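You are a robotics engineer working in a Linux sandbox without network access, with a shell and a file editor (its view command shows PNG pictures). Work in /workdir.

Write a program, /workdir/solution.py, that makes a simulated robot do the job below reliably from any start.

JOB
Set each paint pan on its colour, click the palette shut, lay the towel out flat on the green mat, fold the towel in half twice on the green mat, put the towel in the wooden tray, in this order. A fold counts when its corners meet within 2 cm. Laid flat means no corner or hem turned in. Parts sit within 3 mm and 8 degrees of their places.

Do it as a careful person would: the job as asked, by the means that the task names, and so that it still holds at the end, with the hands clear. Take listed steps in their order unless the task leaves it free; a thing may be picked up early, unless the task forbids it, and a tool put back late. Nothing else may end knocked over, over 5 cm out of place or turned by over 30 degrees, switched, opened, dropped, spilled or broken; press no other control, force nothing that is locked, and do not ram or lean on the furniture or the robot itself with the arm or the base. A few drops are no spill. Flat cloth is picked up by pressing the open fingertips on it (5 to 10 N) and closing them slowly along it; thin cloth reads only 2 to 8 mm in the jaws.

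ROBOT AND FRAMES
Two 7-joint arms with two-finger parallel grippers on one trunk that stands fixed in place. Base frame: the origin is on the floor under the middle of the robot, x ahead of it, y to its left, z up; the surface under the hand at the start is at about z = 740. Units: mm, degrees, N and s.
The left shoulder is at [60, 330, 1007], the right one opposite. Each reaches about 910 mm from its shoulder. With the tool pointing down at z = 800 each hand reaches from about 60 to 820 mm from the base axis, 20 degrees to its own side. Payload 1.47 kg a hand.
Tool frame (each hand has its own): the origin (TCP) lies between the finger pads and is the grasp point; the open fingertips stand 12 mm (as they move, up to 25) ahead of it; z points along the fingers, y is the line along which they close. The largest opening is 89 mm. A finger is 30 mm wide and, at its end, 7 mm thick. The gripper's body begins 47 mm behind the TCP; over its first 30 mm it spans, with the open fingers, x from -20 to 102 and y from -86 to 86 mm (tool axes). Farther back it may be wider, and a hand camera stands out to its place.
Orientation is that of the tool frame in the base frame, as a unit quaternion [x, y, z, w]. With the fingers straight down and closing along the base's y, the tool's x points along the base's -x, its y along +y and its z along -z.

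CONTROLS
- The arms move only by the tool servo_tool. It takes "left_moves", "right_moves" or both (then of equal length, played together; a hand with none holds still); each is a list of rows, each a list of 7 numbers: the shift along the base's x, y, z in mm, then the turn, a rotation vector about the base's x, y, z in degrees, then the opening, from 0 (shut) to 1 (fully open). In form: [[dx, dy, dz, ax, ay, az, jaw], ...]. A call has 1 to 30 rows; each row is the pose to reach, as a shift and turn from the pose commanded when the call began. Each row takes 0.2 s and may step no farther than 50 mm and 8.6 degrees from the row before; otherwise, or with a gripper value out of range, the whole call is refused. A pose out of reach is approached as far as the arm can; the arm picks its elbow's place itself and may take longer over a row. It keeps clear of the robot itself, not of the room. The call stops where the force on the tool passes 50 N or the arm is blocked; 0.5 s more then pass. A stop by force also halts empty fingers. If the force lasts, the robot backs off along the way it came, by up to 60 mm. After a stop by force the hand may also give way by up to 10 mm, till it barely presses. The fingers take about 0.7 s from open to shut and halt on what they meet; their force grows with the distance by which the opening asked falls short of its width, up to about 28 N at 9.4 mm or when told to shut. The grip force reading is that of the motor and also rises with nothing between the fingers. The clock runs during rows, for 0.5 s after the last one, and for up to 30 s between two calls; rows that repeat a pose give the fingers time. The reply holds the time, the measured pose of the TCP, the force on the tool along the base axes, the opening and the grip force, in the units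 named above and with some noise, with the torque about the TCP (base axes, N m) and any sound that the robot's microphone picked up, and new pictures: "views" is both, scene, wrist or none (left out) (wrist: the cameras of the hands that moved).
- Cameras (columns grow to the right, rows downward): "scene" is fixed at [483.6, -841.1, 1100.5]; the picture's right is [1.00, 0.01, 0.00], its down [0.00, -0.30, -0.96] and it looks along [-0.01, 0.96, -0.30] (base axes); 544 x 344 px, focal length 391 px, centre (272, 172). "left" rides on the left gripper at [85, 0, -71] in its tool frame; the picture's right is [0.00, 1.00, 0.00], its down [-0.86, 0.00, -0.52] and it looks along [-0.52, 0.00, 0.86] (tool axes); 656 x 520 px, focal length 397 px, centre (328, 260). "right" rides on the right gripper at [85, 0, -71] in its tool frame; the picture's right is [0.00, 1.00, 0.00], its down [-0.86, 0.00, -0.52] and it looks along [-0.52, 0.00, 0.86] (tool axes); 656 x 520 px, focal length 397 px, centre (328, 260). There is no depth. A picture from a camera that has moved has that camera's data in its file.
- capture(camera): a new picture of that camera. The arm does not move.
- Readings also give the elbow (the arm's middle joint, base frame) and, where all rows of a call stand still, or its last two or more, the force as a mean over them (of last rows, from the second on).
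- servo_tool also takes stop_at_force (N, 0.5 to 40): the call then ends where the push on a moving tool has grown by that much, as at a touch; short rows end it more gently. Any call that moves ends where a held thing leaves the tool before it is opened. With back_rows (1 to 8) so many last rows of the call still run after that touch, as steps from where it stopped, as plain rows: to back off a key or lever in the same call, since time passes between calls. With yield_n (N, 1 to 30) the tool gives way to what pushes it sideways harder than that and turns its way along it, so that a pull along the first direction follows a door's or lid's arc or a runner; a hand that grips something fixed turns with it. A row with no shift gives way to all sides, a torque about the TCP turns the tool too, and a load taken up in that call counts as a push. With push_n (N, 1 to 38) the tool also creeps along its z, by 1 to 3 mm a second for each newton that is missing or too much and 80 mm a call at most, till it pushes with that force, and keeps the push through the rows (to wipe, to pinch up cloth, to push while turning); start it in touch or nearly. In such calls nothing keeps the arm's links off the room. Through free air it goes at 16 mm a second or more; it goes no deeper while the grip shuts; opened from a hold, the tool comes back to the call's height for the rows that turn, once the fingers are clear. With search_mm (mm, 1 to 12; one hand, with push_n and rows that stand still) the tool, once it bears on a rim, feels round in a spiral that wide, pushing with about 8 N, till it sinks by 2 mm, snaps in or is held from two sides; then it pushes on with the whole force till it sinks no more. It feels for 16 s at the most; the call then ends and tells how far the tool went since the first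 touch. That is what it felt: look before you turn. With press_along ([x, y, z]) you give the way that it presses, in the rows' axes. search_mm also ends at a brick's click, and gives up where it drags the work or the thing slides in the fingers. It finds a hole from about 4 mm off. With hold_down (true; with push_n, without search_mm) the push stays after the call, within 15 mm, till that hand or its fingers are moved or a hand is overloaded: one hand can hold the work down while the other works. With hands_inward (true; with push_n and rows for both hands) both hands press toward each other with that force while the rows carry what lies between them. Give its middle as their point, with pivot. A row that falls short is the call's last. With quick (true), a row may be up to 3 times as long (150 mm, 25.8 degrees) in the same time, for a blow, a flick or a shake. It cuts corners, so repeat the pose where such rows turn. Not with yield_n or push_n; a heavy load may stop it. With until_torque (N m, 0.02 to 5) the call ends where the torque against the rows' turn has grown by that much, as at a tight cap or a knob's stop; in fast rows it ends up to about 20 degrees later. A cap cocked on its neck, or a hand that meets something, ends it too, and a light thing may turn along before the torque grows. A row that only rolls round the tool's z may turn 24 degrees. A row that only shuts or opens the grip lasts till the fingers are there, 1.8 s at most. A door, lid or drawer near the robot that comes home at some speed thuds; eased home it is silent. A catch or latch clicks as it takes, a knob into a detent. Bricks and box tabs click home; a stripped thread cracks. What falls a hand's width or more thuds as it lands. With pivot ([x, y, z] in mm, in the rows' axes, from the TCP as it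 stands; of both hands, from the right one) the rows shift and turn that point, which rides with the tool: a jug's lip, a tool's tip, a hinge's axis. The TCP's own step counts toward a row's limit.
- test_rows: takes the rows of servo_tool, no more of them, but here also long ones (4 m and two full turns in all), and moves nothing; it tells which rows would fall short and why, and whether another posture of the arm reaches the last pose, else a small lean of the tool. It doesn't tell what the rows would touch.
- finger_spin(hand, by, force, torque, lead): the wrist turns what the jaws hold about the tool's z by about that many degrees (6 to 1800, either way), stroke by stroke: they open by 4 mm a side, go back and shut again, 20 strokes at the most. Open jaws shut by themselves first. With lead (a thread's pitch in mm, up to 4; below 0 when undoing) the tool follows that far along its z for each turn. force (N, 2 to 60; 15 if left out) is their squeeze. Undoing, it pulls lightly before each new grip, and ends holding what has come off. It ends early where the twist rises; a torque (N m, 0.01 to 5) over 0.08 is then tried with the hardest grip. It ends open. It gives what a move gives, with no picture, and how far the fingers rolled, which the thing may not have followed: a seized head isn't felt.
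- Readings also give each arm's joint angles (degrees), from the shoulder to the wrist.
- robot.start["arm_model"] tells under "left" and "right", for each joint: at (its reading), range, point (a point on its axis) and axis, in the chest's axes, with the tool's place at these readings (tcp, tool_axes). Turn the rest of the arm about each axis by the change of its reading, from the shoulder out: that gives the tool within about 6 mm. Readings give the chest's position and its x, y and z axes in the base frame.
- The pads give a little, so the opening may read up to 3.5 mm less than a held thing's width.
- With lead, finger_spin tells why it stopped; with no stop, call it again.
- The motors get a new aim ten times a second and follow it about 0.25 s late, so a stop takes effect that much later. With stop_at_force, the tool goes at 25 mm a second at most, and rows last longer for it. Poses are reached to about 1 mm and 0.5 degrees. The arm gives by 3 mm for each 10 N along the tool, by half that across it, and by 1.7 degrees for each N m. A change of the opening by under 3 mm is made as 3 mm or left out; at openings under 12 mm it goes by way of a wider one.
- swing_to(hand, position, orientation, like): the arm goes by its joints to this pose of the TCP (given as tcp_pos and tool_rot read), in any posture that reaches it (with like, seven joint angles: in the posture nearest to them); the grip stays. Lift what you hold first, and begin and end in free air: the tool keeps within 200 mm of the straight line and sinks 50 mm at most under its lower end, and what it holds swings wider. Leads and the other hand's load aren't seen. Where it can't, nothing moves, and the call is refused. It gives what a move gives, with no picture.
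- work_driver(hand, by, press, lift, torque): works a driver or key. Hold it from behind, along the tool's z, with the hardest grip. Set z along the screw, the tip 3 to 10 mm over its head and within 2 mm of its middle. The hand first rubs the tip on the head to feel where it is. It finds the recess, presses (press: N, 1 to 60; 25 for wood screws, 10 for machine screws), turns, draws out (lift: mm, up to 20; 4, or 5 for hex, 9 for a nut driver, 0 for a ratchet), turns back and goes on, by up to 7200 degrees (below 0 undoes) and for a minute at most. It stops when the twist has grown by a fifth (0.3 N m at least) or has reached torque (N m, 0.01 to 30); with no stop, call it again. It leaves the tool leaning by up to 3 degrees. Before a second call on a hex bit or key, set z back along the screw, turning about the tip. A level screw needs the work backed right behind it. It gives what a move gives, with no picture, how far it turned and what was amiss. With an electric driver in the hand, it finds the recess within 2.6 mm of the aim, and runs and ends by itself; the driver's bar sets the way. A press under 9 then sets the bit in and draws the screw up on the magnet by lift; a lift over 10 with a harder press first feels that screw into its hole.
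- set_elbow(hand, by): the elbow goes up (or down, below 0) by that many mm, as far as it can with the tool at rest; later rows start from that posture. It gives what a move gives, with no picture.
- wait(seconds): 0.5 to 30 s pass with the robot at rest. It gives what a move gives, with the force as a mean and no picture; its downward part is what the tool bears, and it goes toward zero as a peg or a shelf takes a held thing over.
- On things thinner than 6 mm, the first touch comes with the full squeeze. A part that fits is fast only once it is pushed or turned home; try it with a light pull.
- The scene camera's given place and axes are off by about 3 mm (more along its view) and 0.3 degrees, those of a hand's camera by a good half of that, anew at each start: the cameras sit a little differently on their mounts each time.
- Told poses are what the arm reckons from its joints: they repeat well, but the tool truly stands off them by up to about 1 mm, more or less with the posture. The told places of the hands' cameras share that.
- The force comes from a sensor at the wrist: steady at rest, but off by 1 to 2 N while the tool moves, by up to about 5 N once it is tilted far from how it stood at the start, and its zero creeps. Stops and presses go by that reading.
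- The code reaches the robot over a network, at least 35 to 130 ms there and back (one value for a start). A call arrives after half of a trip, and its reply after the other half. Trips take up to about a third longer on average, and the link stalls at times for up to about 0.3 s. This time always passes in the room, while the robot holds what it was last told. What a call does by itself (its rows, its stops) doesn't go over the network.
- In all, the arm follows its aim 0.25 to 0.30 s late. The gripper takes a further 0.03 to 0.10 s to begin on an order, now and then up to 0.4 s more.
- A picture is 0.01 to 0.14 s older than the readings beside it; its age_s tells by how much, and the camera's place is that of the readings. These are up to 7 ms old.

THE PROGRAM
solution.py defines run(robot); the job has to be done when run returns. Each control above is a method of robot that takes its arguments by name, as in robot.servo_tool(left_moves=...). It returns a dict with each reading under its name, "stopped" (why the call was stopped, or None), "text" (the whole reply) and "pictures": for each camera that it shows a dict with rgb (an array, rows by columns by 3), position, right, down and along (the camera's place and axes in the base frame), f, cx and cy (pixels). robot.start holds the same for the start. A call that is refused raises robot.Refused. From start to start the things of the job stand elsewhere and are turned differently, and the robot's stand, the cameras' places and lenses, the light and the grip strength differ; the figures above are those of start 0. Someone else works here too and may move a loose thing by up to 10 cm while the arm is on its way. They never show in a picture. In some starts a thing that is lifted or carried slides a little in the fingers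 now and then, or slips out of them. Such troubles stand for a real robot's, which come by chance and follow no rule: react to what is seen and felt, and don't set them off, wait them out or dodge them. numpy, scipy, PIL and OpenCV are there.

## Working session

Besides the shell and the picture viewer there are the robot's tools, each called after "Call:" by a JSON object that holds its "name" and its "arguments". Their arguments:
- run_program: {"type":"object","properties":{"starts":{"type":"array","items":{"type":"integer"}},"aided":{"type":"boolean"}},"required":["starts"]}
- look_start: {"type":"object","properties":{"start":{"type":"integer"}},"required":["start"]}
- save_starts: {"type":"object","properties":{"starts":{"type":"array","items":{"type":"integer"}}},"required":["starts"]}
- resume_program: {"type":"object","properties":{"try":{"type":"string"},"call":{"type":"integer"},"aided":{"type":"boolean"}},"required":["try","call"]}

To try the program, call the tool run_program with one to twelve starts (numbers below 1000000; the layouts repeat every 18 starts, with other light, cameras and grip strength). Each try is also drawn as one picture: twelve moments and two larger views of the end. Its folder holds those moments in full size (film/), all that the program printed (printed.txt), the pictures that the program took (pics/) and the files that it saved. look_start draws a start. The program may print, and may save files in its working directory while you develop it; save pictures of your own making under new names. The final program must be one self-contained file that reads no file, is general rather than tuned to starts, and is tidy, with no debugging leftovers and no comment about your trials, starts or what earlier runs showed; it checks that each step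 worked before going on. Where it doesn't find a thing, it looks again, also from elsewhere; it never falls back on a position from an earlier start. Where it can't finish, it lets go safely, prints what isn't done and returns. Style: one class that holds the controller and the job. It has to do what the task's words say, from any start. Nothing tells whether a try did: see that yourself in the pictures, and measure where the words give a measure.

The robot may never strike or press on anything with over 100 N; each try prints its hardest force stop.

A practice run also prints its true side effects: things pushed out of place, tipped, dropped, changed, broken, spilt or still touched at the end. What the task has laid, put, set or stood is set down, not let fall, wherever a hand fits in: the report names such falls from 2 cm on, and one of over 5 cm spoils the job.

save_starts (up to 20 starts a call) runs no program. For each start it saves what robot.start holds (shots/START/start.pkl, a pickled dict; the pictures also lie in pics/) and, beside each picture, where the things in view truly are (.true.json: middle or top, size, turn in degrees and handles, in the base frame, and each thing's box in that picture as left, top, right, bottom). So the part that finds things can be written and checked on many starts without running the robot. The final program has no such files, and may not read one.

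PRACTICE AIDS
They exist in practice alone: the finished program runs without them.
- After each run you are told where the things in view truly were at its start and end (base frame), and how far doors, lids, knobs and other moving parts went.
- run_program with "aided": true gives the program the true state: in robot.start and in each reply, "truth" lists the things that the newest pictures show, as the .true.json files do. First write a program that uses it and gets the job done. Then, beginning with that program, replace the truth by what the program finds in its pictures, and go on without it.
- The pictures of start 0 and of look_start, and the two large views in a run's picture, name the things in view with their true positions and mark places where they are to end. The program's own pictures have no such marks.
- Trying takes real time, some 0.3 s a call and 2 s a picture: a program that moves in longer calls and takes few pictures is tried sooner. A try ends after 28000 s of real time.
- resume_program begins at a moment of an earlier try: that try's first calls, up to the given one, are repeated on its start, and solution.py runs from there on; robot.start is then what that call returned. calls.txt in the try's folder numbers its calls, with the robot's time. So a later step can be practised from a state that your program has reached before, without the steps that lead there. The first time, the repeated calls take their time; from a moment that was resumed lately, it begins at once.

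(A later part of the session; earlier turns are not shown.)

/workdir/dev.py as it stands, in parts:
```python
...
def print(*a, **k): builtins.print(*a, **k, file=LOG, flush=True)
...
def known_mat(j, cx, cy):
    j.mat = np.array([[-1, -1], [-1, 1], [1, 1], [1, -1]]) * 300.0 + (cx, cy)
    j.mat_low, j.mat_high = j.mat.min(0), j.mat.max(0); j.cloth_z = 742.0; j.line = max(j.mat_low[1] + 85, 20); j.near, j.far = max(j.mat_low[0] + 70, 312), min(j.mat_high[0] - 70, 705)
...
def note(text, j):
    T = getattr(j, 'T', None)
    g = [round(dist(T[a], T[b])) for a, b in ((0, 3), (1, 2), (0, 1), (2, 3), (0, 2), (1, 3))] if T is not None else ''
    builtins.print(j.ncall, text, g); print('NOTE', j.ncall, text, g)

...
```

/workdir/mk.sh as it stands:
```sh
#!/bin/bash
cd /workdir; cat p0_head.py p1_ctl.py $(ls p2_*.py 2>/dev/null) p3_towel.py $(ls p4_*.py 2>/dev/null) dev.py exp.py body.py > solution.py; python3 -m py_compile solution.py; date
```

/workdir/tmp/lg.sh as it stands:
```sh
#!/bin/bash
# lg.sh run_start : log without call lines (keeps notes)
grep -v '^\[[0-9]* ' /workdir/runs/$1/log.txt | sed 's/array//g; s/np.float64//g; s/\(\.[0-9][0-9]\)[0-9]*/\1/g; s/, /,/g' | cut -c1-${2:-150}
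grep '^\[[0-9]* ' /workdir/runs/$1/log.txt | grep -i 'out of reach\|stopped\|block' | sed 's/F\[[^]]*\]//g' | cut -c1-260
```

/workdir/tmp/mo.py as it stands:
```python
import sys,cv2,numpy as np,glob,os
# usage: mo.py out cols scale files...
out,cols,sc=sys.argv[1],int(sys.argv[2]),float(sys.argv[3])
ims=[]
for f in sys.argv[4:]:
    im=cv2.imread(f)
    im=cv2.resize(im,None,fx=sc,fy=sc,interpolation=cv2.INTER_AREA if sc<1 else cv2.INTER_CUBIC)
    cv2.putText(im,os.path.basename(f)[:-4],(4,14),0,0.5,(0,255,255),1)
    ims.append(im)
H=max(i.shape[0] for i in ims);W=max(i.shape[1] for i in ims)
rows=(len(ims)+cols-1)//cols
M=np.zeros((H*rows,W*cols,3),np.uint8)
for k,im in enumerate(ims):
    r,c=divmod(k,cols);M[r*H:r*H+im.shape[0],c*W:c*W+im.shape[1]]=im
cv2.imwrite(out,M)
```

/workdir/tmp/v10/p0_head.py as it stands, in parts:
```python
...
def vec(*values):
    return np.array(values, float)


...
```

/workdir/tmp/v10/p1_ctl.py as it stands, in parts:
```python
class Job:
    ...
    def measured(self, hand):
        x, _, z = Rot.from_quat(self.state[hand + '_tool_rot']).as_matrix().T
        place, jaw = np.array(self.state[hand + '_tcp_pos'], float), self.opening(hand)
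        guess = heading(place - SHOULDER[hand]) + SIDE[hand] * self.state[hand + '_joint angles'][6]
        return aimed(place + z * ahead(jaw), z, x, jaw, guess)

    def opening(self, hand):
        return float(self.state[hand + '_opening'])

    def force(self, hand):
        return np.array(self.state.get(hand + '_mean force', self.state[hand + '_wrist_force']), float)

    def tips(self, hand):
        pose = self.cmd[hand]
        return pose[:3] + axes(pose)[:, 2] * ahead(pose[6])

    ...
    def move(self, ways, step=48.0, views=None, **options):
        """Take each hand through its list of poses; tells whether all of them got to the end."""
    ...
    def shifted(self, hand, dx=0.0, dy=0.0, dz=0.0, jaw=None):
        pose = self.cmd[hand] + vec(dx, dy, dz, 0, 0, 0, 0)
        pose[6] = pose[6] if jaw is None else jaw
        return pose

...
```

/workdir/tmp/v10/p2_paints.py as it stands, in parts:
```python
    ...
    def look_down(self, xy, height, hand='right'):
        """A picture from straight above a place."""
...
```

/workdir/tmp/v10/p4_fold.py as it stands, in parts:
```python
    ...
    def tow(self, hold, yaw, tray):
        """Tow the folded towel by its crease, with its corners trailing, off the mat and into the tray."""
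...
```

View /workdir/tmp/m.png

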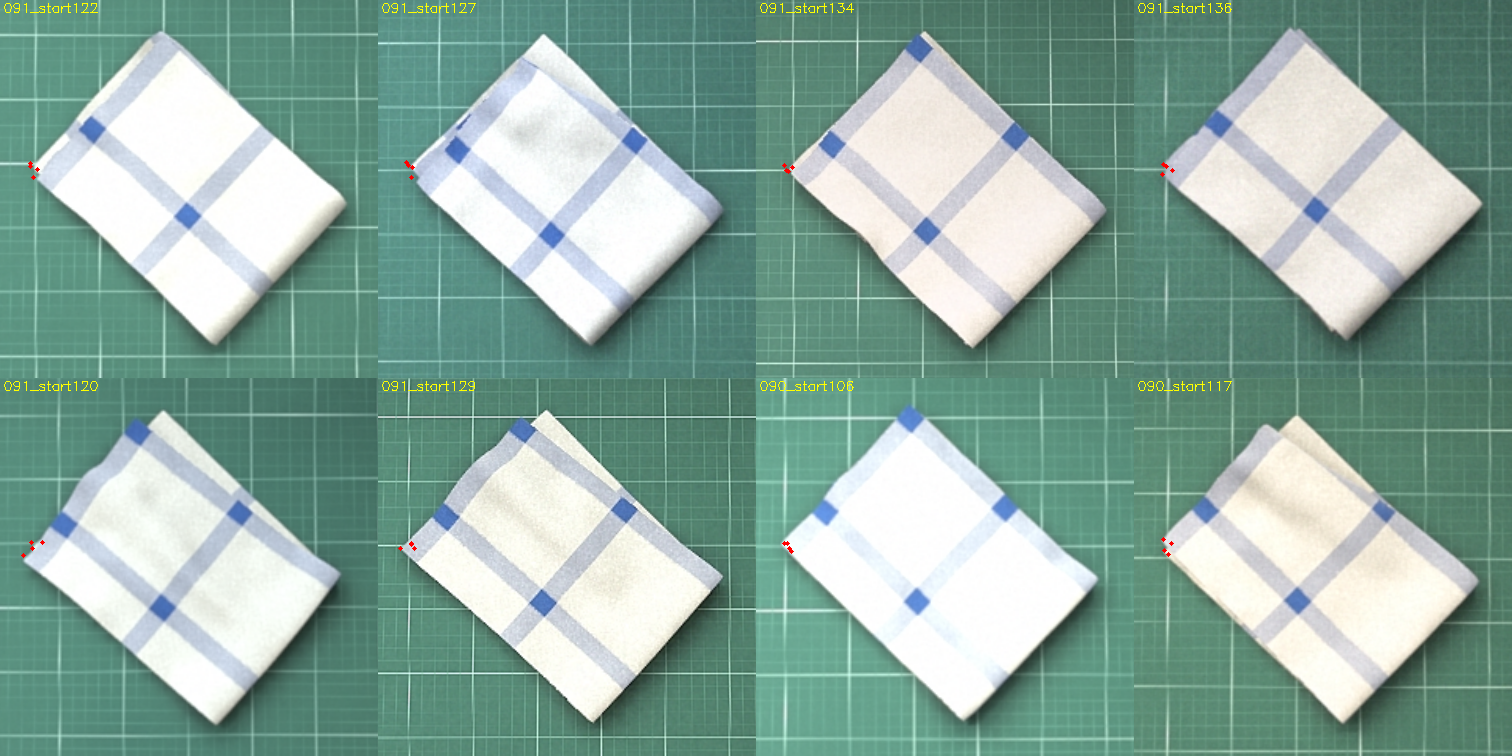

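```bash
cd /workdir && c(){ grep '^\[' runs/091_start$1/log.txt | awk -v a=$2 -v b=$3 '{n=substr($1,2)+0} n>=a&&n<=b' | sed 's/ real [0-9]*//; s/ servo t=[0-9.]*//' | cut -c1-${4:-210}; }; tmp/lg.sh 091_start125 130 | grep -v TOWEL | head -64 | cut -c1-110 | grep -v 'stereo.*\[\]' ; tmp/lg.sh 091_start125 | grep 'out of' | cut -c1-250; ls runs/091_start125 | grep '^v' | tr '\n' ' '; ls runs/091_start131 | grep '^v' | tr '\n' ' '
```

```text
grey [ 0.        -0.04]
heap [687.58 133.50] [677.46 141.66] -16.24
PINCH 46 [('right',0.0)]
heap [711.13 112.20] [683.94 143.34] 73.28
PINCH 40 [('right',0.8)]
stereo 70.0 [([491.0,341.0,797.0],1.3)]
stereo 40.0 [([492.0,340.0,767.0],1.4)]
NOTE 38 TIP [492. 341. 767.] L 29 tw 0 [116,85,127,177,72,242]
NOTE 39 MISHAP the towel slipped out [116,85,127,177,72,242]
ADRIFT [-3.4  1.4 -2. ]
heap [707.58 134.93] [697.9 143.6] -19.20
ADRIFT [ 0.9 -0.1  4.1]
ADRIFT [-0.3 -0.3 -4.3]
PINCH 46 [('right',0.0)]
heap [717.21 109.44] [680.24 127.94] 95.57
PINCH 40 [('right',0.0)]
heap [737.60  97.11] [683.76 131.76] 5.89
PINCH 54 [('right',2.4)]
stereo 370.0 [([503.0,320.0,736.0],1.7)]
stereo 400.0 [([501.0,325.0,768.0],1.4)]
NOTE 77 TIP [502. 323. 767.] L 383 tw 0 [160,73,191,282,123,350]
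NOTE 79 BITE left 2.0 [160,73,191,282,123,350]
 [-1.6 -1.6 -2.4]
stretch 373.19 3.95
top side right 56.32
NOTE 84 TRI right top right [(204,15,94,342),(141,-17,101,187)] [191,177,322,216,148,313]
stereo 495.0 [([439.0,257.0,801.0],3.0)]
stereo 465.0 [([438.0,258.0,771.0],2.7)]
NOTE 90 TIP [438. 258. 771.] L 458 tw 0 [135,182,378,276,202,453]
NOTE 92 BITE right 2.4 [135,182,378,276,202,453]
stretch 440.0 -0.04
stretch 452.0 0.33
stretch 464.0 0.62
 [1.5 1.2 2.6]
top side right 53.64
NOTE 99 TRI right top right [(194,13,96,373),(158,-17,98,192)] [245,187,379,386,213,478]
corner right [370. 308.] [1.   0.09] [(([368.59,322.89]),([0.99,0.11]),(90.82))]
 [ 0.1 -0.4 -2.9]
PINCH 46 [('right',2.8)]
stretch 290 0.58
stretch 302 0.15
stretch 314 0.27
stretch 326 0.26
stretch 338 0.63
NOTE 111 HEM 336.09 [249,182,376,384,214,469]
[44 servo t=101.9 +2.3 real 4] r 400.3 267.1 1055.8 0.5 29.6 7.5 82  g0 q[51,29,22,72,-39,66,81] right hand out of reach, approached as far as the arm can: row 8 (row 
[57 servo t=137.7 +6.1 real 17] r 717.1 84.5 788.5 95.1 -7.3 79.7 39.6  g0 q[2,102,79,27,0,63,-102] right hand out of reach, approached as far as the arm can: row 25 (row
[59 servo t=141.1 +0.9 real 4] r 717.3 86.1 788.7 95.2 -7.4 79.8 39.6  g0 q[4,102,79,24,1,64,-102] right hand out of reach, approached as far as the arm can: row 1 (row 
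v01_7.png v02_14.png v19_42.png v20_44.png v21_45.png v22_46.png v23_55.png v24_62.png v31_84.png v35_99.png v36_102.png v37_114.png v38_117.png v39_118.png v43_135.png v52_158.png v53_161.png v54_167.png v55_180.png v56_183.png v57_186.png v58_189.png v01_6.png v06_26.png v11_44.png v12_47.png v13_59.png v14_62.png v15_63.png v20_82.png v26_101.png v27_104.png v28_116.png v29_119.png v30_122.png v31_125.png v32_127.png v33_129.png v34_131.png v35_134.png v36_135.png 
```

```bash
cd /workdir && R=runs/091_start125; Q=runs/091_start131; python3 tmp/mo.py tmp/m.png 5 0.5 $R/v01_7.png $R/v35_99.png $R/v37_114.png $R/v52_158.png $R/v54_167.png $R/v55_180.png $R/v56_183.png $R/v58_189.png $Q/v11_44.png $Q/v12_47.png $Q/v13_59.png $Q/v28_116.png $Q/v31_125.png $Q/v34_131.png $Q/v36_135.png; tmp/lg.sh 091_start131 150 | grep -A3 '^corner\|^stretch 3[23]' | grep -v TOWEL | tail -22;  grep '^\[\(5[5-9]\|6[0-2]\) ' $R/log.txt | cut -c1-330 | tail -6
```

```text
stretch 338 0.90
NOTE 56 HEM 335.27 [223,294,370,377,161,482]
NOTE 59 sides [455. 251. 455. 251.] 99 [242,266,336,380,150,451]
--
corner left [306. 471.] [ 0.62 -0.78] [(([306.,471.]),([ 0.58  ,-0.81]),(93.31))]
PINCH 46 [('left',3.2)]
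stereo 460.0 []
--
corner right [366. 232.] [1.   0.09] [(([370.59,257.68]),([ 0.99,-0.02]),(99.82))]
PINCH 46 [('right',2.4)]
stretch 290 0.17
stretch 302 0.02
--
stretch 326 0.2
stretch 338 0.79
NOTE 113 HEM 335.63 [281,208,345,360,469,155]
NOTE 116 sides [354. 307. 400. 218.] 23 [280,195,395,371,461,436]
--
corner left [636. 456.] [-0.63 -0.78] []
NOTE 135 MISHAP the corner is not where it was seen [286,296,396,391,499,480]
Stopped the corner is not where it was seen Traceback (most recent call last):
  File "solution.py",line 1648,in run
[57 servo t=137.7 +6.1 real 17] r 717.1 84.5 788.5 95.1 -7.3 79.7 39.6 F[-0.1,0.4,0.6] g0 q[2,102,79,27,0,63,-102] right hand out of reach, approached as far as the arm can: row 25 (row
[58 servo t=140.2 +2.5 real 9] r 717.3 86.1 788.7 95.1 -7.2 79.7 39.6 F[0.1,0.4,0.3] g0 q[4,102,79,24,1,64,-102]
[59 servo t=141.1 +0.9 real 4] r 717.3 86.1 788.7 95.2 -7.4 79.8 39.6 F[0.0,0.3,0.3] g0 q[4,102,79,24,1,64,-102] right hand out of reach, approached as far as the arm can: row 1 (row 
[60 servo t=142.5 +1.4 real 6] r 716.7 85.9 818.8 95.2 -7.4 79.8 0 F[0.0,0.4,-0.5] g23 q[-4,98,79,40,0,57,-99]
[61 servo t=143.4 +0.9 real 1] r 716.7 86.6 858.3 95.6 -7.5 79.8 44 F[-0.3,0.8,-0.8] g0 q[-7,94,79,46,0,54,-97]
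[62 servo t=147.0 +3.6 real 4] r 608.2 7.1 1066.2 0.1 31.1 -0.1 88.8 F[0.5,0.5,0.5] g0 q[18,14,21,93,-30,51,52]
```

View /workdir/tmp/m.png

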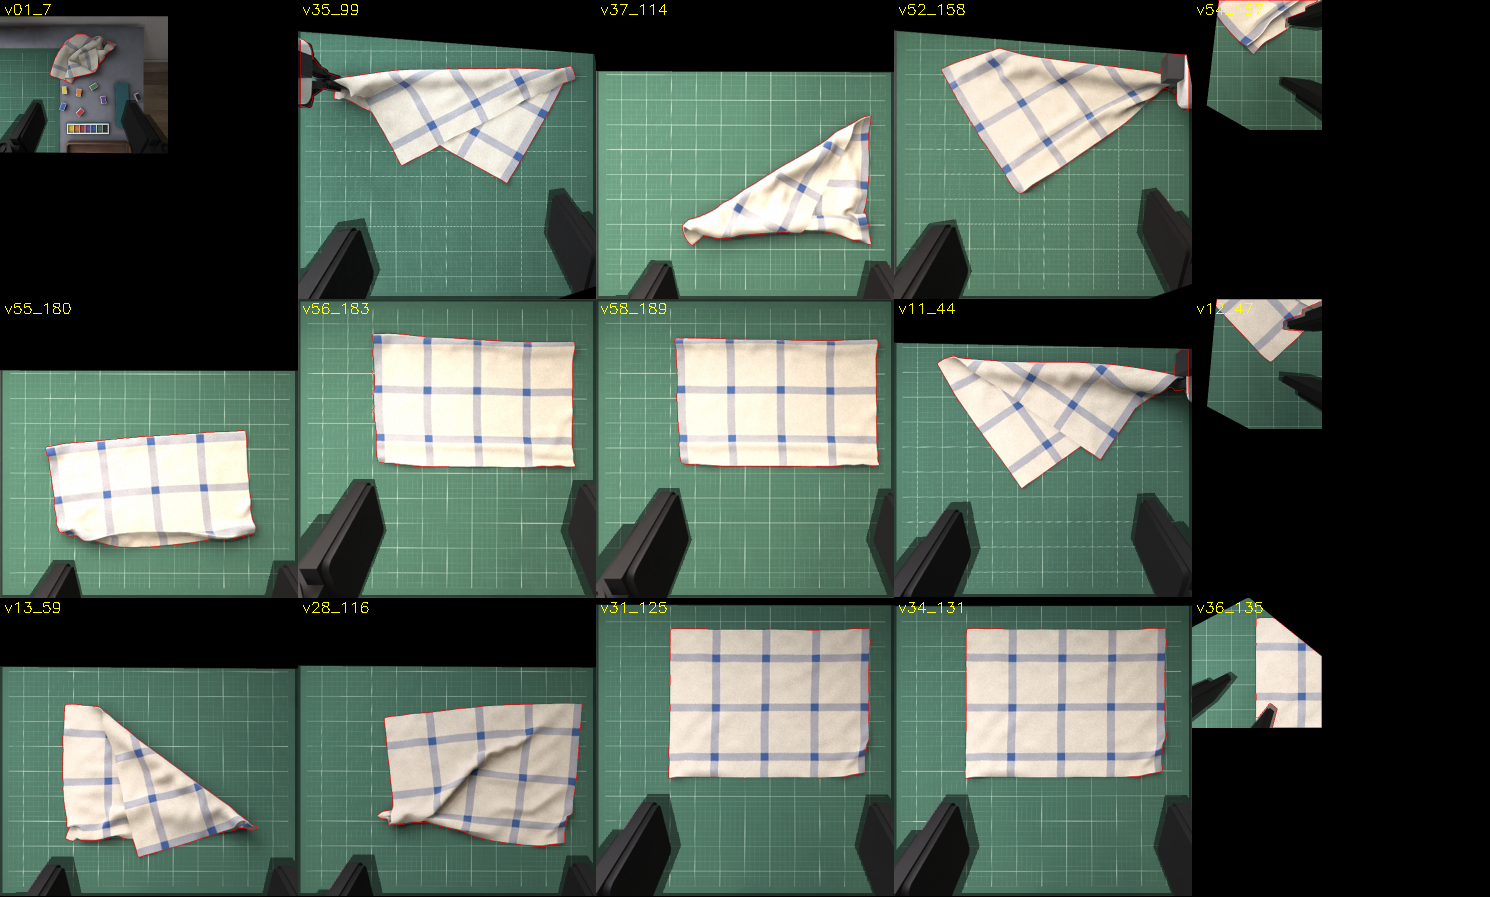

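```bash
cd /workdir && grep -h 'tray \[' runs/091_start122/log.txt; cat > body.py <<'E'
def run(robot):
    j = Job(robot); known_mat(j, 540, 155); j.grey = vec(0, 0)
    j.cmd['right'] = j.measured('right'); j.cmd['right'][2] = 770.1; j.cmd['right'][6] = 0
    builtins.print('start', j.opening('right'), j.state['right_finger_force'])
    for jaws in ((0, 0, 0), (1, 0, 0), (12, 0, 0), (12, 0, 0)):
        if j.state['right_finger_force'] > 15: break
        j.move({'right': [j.shifted('right', jaw=w) for w in jaws]})
        builtins.print(jaws, j.opening('right'), j.state['right_finger_force'], j.measured('right')[2].round(1), j.force('right'))
    j.move({'right': [j.shifted('right', dz=12)] * 2}, views='wrist')
    note(f'lift {j.opening("right")} {j.state["right_finger_force"]}', j)
    j.tow(j.tips('right')[:2], j.cmd['right'][3] + 90, vec(369, -300, 90))
    j.look_down(vec(430, -300), 430); note('end', j)
E
./mk.sh
```

```text
tray [ 369.4800415  -298.82000732   90.        ]
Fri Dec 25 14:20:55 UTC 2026
```

Call:
{"name": "resume_program", "arguments": {"try": "091_start122", "call": 86, "aided": true}}

```text
start 122: the program ran to its end; ended at 258 s after 8 calls; force stops 0; side effects: none; picture: runs/092_start122/film.png
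truly, at the start (base frame, mm): pocket palette middle [518.0, -254.0, 745.0], turned -90.0 degrees; paint pan middle [538.0, -436.0, 747.0], turned -94.0 degrees; paint pan middle [679.0, -160.0, 747.0], turned -93.0 degrees; paint pan middle [651.0, -273.0, 747.0], turned 43.0 degrees; paint pan middle [595.0, -305.0, 747.0], turned -64.0 degrees; paint pan middle [597.0, -244.0, 747.0], turned -77.0 degrees; paint pan middle [629.0, -179.0, 747.0], turned -51.0 degrees; paint pan middle [640.0, -360.0, 747.0], turned 148.0 degrees; palette lid middle [676.0, -438.0, 750.0], turned -176.0 degrees; towel middle [804.0, -269.0, 758.0], its own corners [[811.0, -218.0, 754.0], [871.0, -366.0, 741.0], [807.0, -297.0, 772.0], [712.0, -158.0, 741.0]], 26% lying open; green mat top [540.0, 155.0, 742.0], turned 90.0 degrees; cloth tray top [368.0, -300.0, 745.0], turned -90.0 degrees; wooden tray middle [368.0, -300.0, 752.0], turned -90.0 degrees
truly, at the end (base frame, mm): pocket palette middle [518.0, -254.0, 745.0], turned -90.0 degrees; paint pan middle [538.0, -436.0, 747.0], turned -94.0 degrees; paint pan middle [674.0, -154.0, 747.0], turned -90.0 degrees; paint pan middle [651.0, -273.0, 747.0], turned 43.0 degrees; paint pan middle [595.0, -305.0, 747.0], turned -64.0 degrees; paint pan middle [597.0, -244.0, 747.0], turned -77.0 degrees; paint pan middle [629.0, -179.0, 747.0], turned -51.0 degrees; paint pan middle [640.0, -360.0, 747.0], turned 148.0 degrees; palette lid middle [676.0, -438.0, 750.0], turned -176.0 degrees; towel middle [373.0, -296.0, 749.0], its own corners [[311.0, -212.0, 751.0], [312.0, -185.0, 746.0], [314.0, -185.0, 748.0], [320.0, -205.0, 751.0]], 27% lying open; green mat top [540.0, 155.0, 742.0], turned 90.0 degrees; cloth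 tray top [368.0, -300.0, 745.0], turned -90.0 degrees; wooden tray middle [368.0, -300.0, 752.0], turned -90.0 degrees; fabric stamp middle [292.0, 515.0, 766.0], turned -76.0 degrees
start 6.0 8.0
(0, 0, 0) 6.0 8.3 773.2 [-0.37 -1.12  4.8 ]
(1, 0, 0) 6.0 8.5 773.1 [-0.35 -1.17  4.77]
(12, 0, 0) 3.3 27.1 773.4 [ 0.21  0.07 -0.01]
4 lift 3.3 26.8 [6, 2, 14, 12, 14, 13]
8 end [11, 3, 27, 21, 27, 22]
```

```bash
cd /workdir && wc -l p*.py dev.py body.py && cat p0_head.py p1_ctl.py
```

```text
  228 p0_head.py
  167 p1_ctl.py
  425 p2_paints.py
  510 p3_towel.py
  238 p4_fold.py
   75 dev.py
   12 body.py
 1655 total
"""Fill and shut a paint palette, then spread, fold and put away a towel."""
from contextlib import suppress

import cv2
import numpy as np
from scipy import interpolate, ndimage, optimize
from scipy.spatial.transform import Rotation as Rot

STEPS = ('set each pan on its colour', 'click the palette shut', 'lay the towel out flat', 'fold it twice',
         'put it in the tray')
HANDS = ('left', 'right')
OTHER = {'left': 'right', 'right': 'left'}
SIDE = {'left': 1.0, 'right': -1.0}
SHOULDER = {'left': np.array([60.0, 330.0, 1007.0]), 'right': np.array([60.0, -330.0, 1007.0])}
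FULL = 88.8                                      # largest opening of the jaws
EYE = np.array([85.0, 0.0, -71.0])               # hand camera in the tool frame
GAZE = np.array([-0.515, 0.0, 0.857])            # and the way it looks
WELLS, PITCH = 7, 23.0                           # the palette's row of wells
WELL, FRAME, FRAME_TOP = (21.0, 32.0), (167.0, 41.0), 11.0
PAN_LENGTH, PAN_TOP, PAN_SEAT = 30.0, 15.0, 5.0   # a pan, and the height of a well's floor
SLAB = (16.4, 27.2)                              # the paint in it
LID, LID_TOP = (176.0, 50.0), 19.5
TRAY, TRAY_TOP = (250.0, 195.0), 25.0
TOWEL = (400.0, 300.0)
SLANT = 45.0                                     # the way the doubled towel is laid, so that both hands reach its end


class Unfinished(Exception):
    """A step of the job could not be done."""


class Mishap(Exception):
    """A try at a step went wrong; the step can be begun again."""


def vec(*values):
    return np.array(values, float)


def unit(v):
    v = np.asarray(v, float)
    return v / max(np.linalg.norm(v), 1e-9)


def dist(a, b):
    return float(np.linalg.norm(np.asarray(a, float) - b))


def heading(v):
    return float(np.degrees(np.arctan2(v[1], v[0])))


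def way(deg):
    return vec(np.cos(np.radians(deg)), np.sin(np.radians(deg)))


def wrap(deg, period=360.0):
    return (deg + period / 2) % period - period / 2


def disc(radius):
    return cv2.getStructuringElement(cv2.MORPH_ELLIPSE, (2 * radius + 1, 2 * radius + 1))


def opened(mask, radius):
    return cv2.morphologyEx(mask.astype(np.uint8), cv2.MORPH_OPEN, disc(radius)) > 0


def closed(mask, radius):
    return cv2.morphologyEx(mask.astype(np.uint8), cv2.MORPH_CLOSE, disc(radius)) > 0


def grown(mask, radius):
    return cv2.dilate(mask.astype(np.uint8), disc(radius)) > 0


def angles(mask, radius):
    """At each cell, how many degrees' worth of a disc round it the mask fills: 90 at a square corner."""
    window = disc(radius).astype(np.float32)
    return 360 * cv2.filter2D(mask.astype(np.float32), -1, window, borderType=cv2.BORDER_CONSTANT) / window.sum()


def largest(mask):
    labels, count = ndimage.label(mask)
    if count == 0:
        return mask
    return labels == 1 + np.argmax(np.bincount(labels.ravel())[1:])


def axes(pose):
    """Tool axes of a pose [x, y, z, yaw of the camera's side, lean along x, lean along y, opening]."""
    lean = Rot.from_rotvec([pose[5], -pose[4], 0], degrees=True)
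    return (lean * Rot.from_euler('z', pose[3], degrees=True)).as_matrix() @ np.diag([1.0, -1.0, -1.0])


def swing(a, b):
    """The turn in degrees from one pose to another, if it went at its fastest rate all the way."""
    frames = Rot.from_matrix([axes(pose) for pose in np.linspace(a, b, 9)])
    return 8 * np.degrees((frames[1:] * frames[:-1].inv()).magnitude().max())


def ahead(opening):
    """How far the fingertips stand ahead of the TCP; they swing on a link as they close."""
    return np.sqrt(55.0 ** 2 - (opening / 2 - 8.9) ** 2) - 30.0


def aimed(tips, z, x, jaw, near):
    """The pose with the fingertips at tips and these tool axes, and with its yaw nearest to near."""
    lean = unit(z[:2]) * np.degrees(np.arccos(np.clip(-z[2], -1, 1)))
    side = Rot.from_rotvec([lean[1], -lean[0], 0], degrees=True).inv().apply(x)
    return vec(*(tips - z * ahead(jaw)), near + wrap(heading(side) - near), *lean, jaw)


def sideways(point, azimuth, pitch, jaw, back=0.0):
    """The pose that points at a place from the side, with the camera underneath."""
    z, _, up = Rot.from_euler('ZY', [azimuth, pitch], degrees=True).as_matrix().T
    return aimed(point + (ahead(jaw) - back) * z, z, -up, jaw, azimuth - 180 * np.sign(azimuth))


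def hem_axes(tilt, roll):
    """The ways into the doubled towel and along its short hem, when that end is tilted up and rolled."""
    return Rot.from_euler('ZYX', [SLANT, tilt, -roll], degrees=True).as_matrix().T[:2]


def project(pic, points):
    d = np.asarray(points, float) - pic['position']
    depth = np.maximum(d @ pic['along'], 1.0)
    return np.stack([pic['cx'] + pic['f'] * (d @ pic['right']) / depth,
                     pic['cy'] + pic['f'] * (d @ pic['down']) / depth], -1)


def ray_to(pic, pixels):
    px = np.asarray(pixels, float)
    return (pic['along'] + (px[..., :1] - pic['cx']) / pic['f'] * pic['right']
            + (px[..., 1:] - pic['cy']) / pic['f'] * pic['down'])


def on_plane(pic, pixels, z):
    ray = ray_to(pic, pixels)
    return (pic['position'] + ray * (z - pic['position'][2]) / np.minimum(ray[..., 2:], -1e-6))[..., :2]


def crossing(a, u, b, v):
    """The point where the rays from a along u and from b along v come nearest, and by how much they miss."""
    s, t = np.linalg.lstsq(np.stack([u, -v], 1), b - a, rcond=None)[0]
    return (a + s * u + b + t * v) / 2, dist(a + s * u, b + t * v)


def plan_view(pic, low, high, z, cell=1.0):
    """The picture as it falls on the level plane z: colours, where it is valid, and each cell's place."""
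    x, y = np.meshgrid(np.arange(low[0], high[0], cell), np.arange(low[1], high[1], cell), indexing='ij')
    px = project(pic, np.dstack([x, y, np.full_like(x, z)])).astype(np.float32) - 0.5
    rgb = cv2.remap(pic['rgb'].astype(np.float32), px, None, cv2.INTER_LINEAR)
    seen = cv2.remap(pic['clear'].astype(np.uint8), px, None, cv2.INTER_NEAREST) > 0
    return rgb, seen, np.dstack([x, y])


def chroma(rgb):
    """Log ratios of green to red and of green to blue, which shade leaves alone."""
    log = np.log(np.asarray(rgb, np.float32) + 6.0)
    return np.stack([log[..., 1] - log[..., 0], log[..., 1] - log[..., 2]], -1)


def placed(place, points):
    """Points given in the frame of a thing that stands at place = (x, y, yaw)."""
    points = np.asarray(points, float)
    return place[:2] + points[..., :1] * way(place[2]) + points[..., 1:] * way(place[2] + 90)


def border(size, middle=(0.0, 0.0), gap=1.0):
    """Points along a rectangle's sides, each with its outward normal."""
    rows = []
    for k in (0, 1):
        half = size[1 - k] / 2 - 1.5
        for run in np.linspace(-half, half, int(2 * half / gap) + 1):
            for sign in (-1, 1):
                rows.append([*np.roll([sign * size[k] / 2, run], k) + middle, *np.roll([sign, 0], k)])
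    return np.array(rows, float)


def fit_edges(pic, inside, edges, guess, z, slack=(4.0, 6.0), depth=0.7, wall=0.0):
    """The place near guess where a thing's top edges lie best on the picture, and how well they do (0 to 1).

    inside is a picture that falls by about 1 across an edge. Where a side is in view, its edge counts less;
    for a thing of one colour, wall is the height of that side, and its lower edge is taken.
    """
    inside = np.where(pic['clear'], inside, np.nan).astype(np.float32)
    outward = placed(vec(0, 0, guess[2]), edges[:, 2:])
    facing = ((pic['position'][:2] - placed(guess, edges[:, :2])) * outward).sum(1)
    weight = np.where(facing > 0.1 * (pic['position'][2] - z), 1.0 if wall else 0.35, 1.0)
    level = (z - wall * (facing > 0))[:, None]
    probes = np.stack([edges[:, :2] - depth * edges[:, 2:], edges[:, :2] + depth * edges[:, 2:]])
    best, shift, turn = np.array(guess, float), *slack
    for count in (int(shift / depth) + 1, 2, 2, 2):
        grid = np.stack(np.meshgrid(*[np.linspace(-shift, shift, 2 * count + 1)] * 2), -1).reshape(-1, 2)
        found = []
        for yaw in best[2] + np.unique(np.linspace(-turn, turn, 7 if count > 2 else 5)):
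            xy = placed(vec(*best[:2], yaw), probes)[:, None] + grid[:, None]
            px = project(pic, np.concatenate([xy, level + 0 * xy[..., :1]], -1)).astype(np.float32) - 0.5
            inner, outer = (cv2.remap(inside, p, None, cv2.INTER_LINEAR, borderValue=np.nan) for p in px)
            counts = np.isfinite(inner - outer) * weight
            score = (np.tanh(np.nan_to_num(inner - outer)) * counts).sum(1) / (counts.sum(1) + 12)
            found.append((score.max(), *(best[:2] + grid[score.argmax()]), yaw))
        score, *best = max(found)
        best, shift, turn = np.array(best), shift / count, turn / 2.5
    return best, score


def colour_at(pic, place, size, z):
    """The median colour of a level rectangle."""
    grid = np.stack(np.meshgrid(*(np.linspace(-s / 2, s / 2, 9) for s in size)), -1)
    px = project(pic, np.dstack([placed(place, grid), np.full((9, 9), z)])).astype(np.float32) - 0.5
    return np.median(cv2.remap(pic['rgb'], px, None, cv2.INTER_LINEAR).reshape(-1, 3), axis=0)


def boxes(mask, xy, size, slack):
    """The places of those patches of a plan view's mask that are rectangles of about this size."""
    labels, _ = ndimage.label(mask)
    cell = dist(xy[0, 0], xy[0, 1])
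    found = []
    for k in np.nonzero(np.bincount(labels.ravel())[1:] * cell ** 2 > 0.5 * (size[0] - slack) * (size[1] - slack))[0]:
        points = xy[labels == k + 1].astype(np.float32)
        middle, sides, yaw = cv2.minAreaRect(points)
        if (sides[0] > sides[1]) != (size[0] > size[1]):
            sides, yaw = sides[::-1], yaw + 90
        if max(abs(np.subtract(sides, size))) < slack and len(points) * cell ** 2 > 0.7 * sides[0] * sides[1]:
            found.append(vec(*middle, yaw))
    return found
class Job:
    def __init__(self, robot):
        self.robot = robot
        self.state = robot.start
        self.cmd = {hand: self.measured(hand) for hand in HANDS}
        for pose in self.cmd.values():
            pose[6] *= pose[6] > 12
        self.table = 740.0
        self.done = 0
        self.mat = self.palette = self.marks = self.white = self.grey = self.plaid = None
        self.facing, self.heard = {}, ''
        self.sunk = {hand: 0.0 for hand in HANDS}
        self.filled, self.taken, self.gripped, self.bias = 0, None, PAN_LENGTH, vec(0, 0)

    # ------------------------------------------------------------------ moving

    def measured(self, hand):
        x, _, z = Rot.from_quat(self.state[hand + '_tool_rot']).as_matrix().T
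        place, jaw = np.array(self.state[hand + '_tcp_pos'], float), self.opening(hand)
        guess = heading(place - SHOULDER[hand]) + SIDE[hand] * self.state[hand + '_joint angles'][6]
        return aimed(place + z * ahead(jaw), z, x, jaw, guess)

    def opening(self, hand):
        return float(self.state[hand + '_opening'])

    def force(self, hand):
        return np.array(self.state.get(hand + '_mean force', self.state[hand + '_wrist_force']), float)

    def tips(self, hand):
        pose = self.cmd[hand]
        return pose[:3] + axes(pose)[:, 2] * ahead(pose[6])

    @staticmethod
    def reaches(hand, pose):
        along = axes(pose)[:, 2]
        wrist = pose[:3] - 247 * along - SHOULDER[hand]
        return np.linalg.norm(wrist - 76 * unit(wrist - along * (wrist @ along))) < 634

    @staticmethod
    def easy_yaw(hand, xy, yaw):
        """Of the two turns that close along the same line, the one farther from the wrist's stops."""
        out = heading(np.asarray(xy[:2]) - SHOULDER[hand][:2])
        return out + wrap(yaw - out, 180)

    def pose(self, hand, xy, z, yaw=None, jaw=None, lean=(0, 0), give=None):
        """The pose with the fingertips at xy, z. Where reach is short, the tool leans along give."""
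        yaw = self.cmd[hand][3] if yaw is None else yaw
        jaw = self.cmd[hand][6] if jaw is None else jaw
        out = unit(np.asarray(xy[:2]) - SHOULDER[hand][:2])
        give = out if give is None else unit(give) * np.sign(out @ give)
        pose = vec(0, 0, 0, yaw, *lean, jaw)
        for _ in range(80):
            pose[:3] = vec(xy[0], xy[1], z) - axes(pose)[:, 2] * ahead(jaw)
            if self.reaches(hand, pose):
                break
            pose[4:6] += give
        return pose

    def viewpoint(self, hand, eye, target, yaw=0.0, jaw=FULL, above=10.0):
        """The pose whose camera, near eye, has target some degrees above the picture's middle."""
        gaze = Rot.from_euler('y', above, degrees=True).apply(GAZE)
        eye, pose = np.array(eye, float), vec(0, 0, 0, yaw, 0, 0, jaw)
        for _ in range(60):
            for _ in range(8):
                pose[4:6] += np.degrees(unit(target - eye) - axes(pose) @ gaze)[:2]
            pose[:3] = eye - axes(pose) @ EYE
            if self.reaches(hand, pose):
                break
            eye += 8 * unit(SHOULDER[hand] - eye)
        return pose

    def call(self, name, **args):
        try:
            self.state = getattr(self.robot, name)(**args)
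        except self.robot.Refused as refusal:
            raise Mishap(f'a move was refused: {refusal}') from None
        self.heard += ' '.join(line for line in self.state['text'].split('\n') if line.startswith('heard'))
        return self.state

    def move(self, ways, step=48.0, views=None, **options):
        """Take each hand through its list of poses; tells whether all of them got to the end."""
        ways = {hand: np.atleast_2d(np.array(poses, float)) for hand, poses in ways.items()}
        count = max(len(poses) for poses in ways.values())
        last = {hand: self.cmd[hand] for hand in ways}
        path = {hand: [] for hand in ways}
        for k, length in enumerate(np.broadcast_to(step, count)):
            goal = {hand: poses[min(k, len(poses) - 1)] for hand, poses in ways.items()}
            rows = max(max(dist(goal[h][:3], last[h][:3]) / length, swing(last[h], goal[h]) / 8.2) for h in ways)
            rows = max(1, int(np.ceil(rows - 1e-6)))
            for hand in ways:
                path[hand] += list(np.linspace(last[hand], goal[hand], rows + 1)[1:])
            last = goal
        while True:
            size = min(30, *(len(poses) for poses in path.values()))
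            while any(dist(p[3:6], self.cmd[h][3:6]) > 170 for h in path for p in path[h][:size]):
                size -= 1
            part = {hand: poses[:size] for hand, poses in path.items()}
            path = {hand: poses[size:] for hand, poses in path.items()}
            final = not any(len(poses) for poses in path.values())
            if not self.play(part, **options, **({'views': views} if views and final else {})):
                return False
            if final:
                return True

    def play(self, part, **options):
        rows = {}
        for hand, poses in part.items():
            back = axes(self.cmd[hand]).T
            rows[hand + '_moves'] = [
                [float(v) for v in (*(p[:3] - self.cmd[hand][:3]),
                                    *Rot.from_matrix(axes(p) @ back).as_rotvec(degrees=True),
                                    np.clip(p[6] / FULL, 0, 1))] for p in poses]
        reply = self.call('servo_tool', **rows, **options)
        whole = not reply['stopped'] and 'out of reach' not in reply['text']
        for hand, poses in part.items():
            self.cmd[hand], stands = poses[-1].copy(), self.measured(hand)
            adrift = dist(stands[:3], poses[-1][:3]) > 4 and np.linalg.norm(self.force(hand)) < 4
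            print('ADRIFT' * bool(adrift), (stands - poses[-1])[:3].round(1)) if dist(stands[:3], poses[-1][:3]) > 2.5 and whole and np.linalg.norm(self.force(hand)) < 4 else 0
            if adrift or not whole:
                self.cmd[hand][:6] = stands[:6]
        return whole

    def untwist(self, hand):
        """With the hand high in free air, bring the elbow back into the arm's plane."""
        joints = self.state[hand + '_joint angles']
        if abs(joints[2]) > 40:
            out = heading(self.cmd[hand][:2] - SHOULDER[hand][:2])
            with suppress(Mishap):
                self.call('swing_to', hand=hand, position=self.state[hand + '_tcp_pos'],
                          orientation=self.state[hand + '_tool_rot'], like=[out, 0, 0, 110, 0, 70, joints[6]])
                self.cmd[hand][:6] = self.measured(hand)[:6]

    def shifted(self, hand, dx=0.0, dy=0.0, dz=0.0, jaw=None):
        pose = self.cmd[hand] + vec(dx, dy, dz, 0, 0, 0, 0)
        pose[6] = pose[6] if jaw is None else jaw
        return pose

    def pause(self, hands, rows=2, views=None):
        self.move({hand: [self.cmd[hand]] * rows for hand in hands}, views=views)

    # ------------------------------------------------------------------ seeing

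    def picture(self, hand):
        """The hand camera's picture from where the hand is now, with its own fingers masked."""
        pictures = self.state.get('pictures') or {}
        pic = dict(pictures[hand] if hand in pictures else self.robot.capture(camera=hand)['pictures'][hand])
        for key in ('position', 'right', 'down', 'along'):
            pic[key] = np.array(pic[key], float)
        pic['position'] += self.sunk[hand] * pic['along']
        pic['clear'] = self.finger_mask(pic, self.opening(hand))
        return pic

    @staticmethod
    def finger_mask(pic, opening):
        lens = dict(pic, position=EYE, right=vec(0, 1, 0), down=np.cross(GAZE, [0, 1, 0]), along=GAZE)
        clear = np.ones(pic['rgb'].shape[:2], np.uint8)
        half, end = opening / 2, ahead(opening)
        for sign in (-1, 1):
            for solid in ([(16, half - 1, end + 1), (16, half + 8, end + 1), (16, half - 1, end - 50), (16, half + 8, end - 50)],
                          [(16, half, end - 19), (16, half + 12, end - 19), (16, half, end - 50), (16, half + 13, end - 50)],
                          [(15, half + 2, end - 42), (15, half + 18, end - 44), (15, 14, -66), (15, 42, -66)]):
                points = [(s * x, sign * y, z) for x, y, z in solid for s in (-1, 1)]
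                cv2.fillConvexPoly(clear, cv2.convexHull(project(lens, points).astype(np.int32)), 0)
        clear[[0, -1]] = 0
        clear[:, [0, -1]] = 0
        return clear > 0
```

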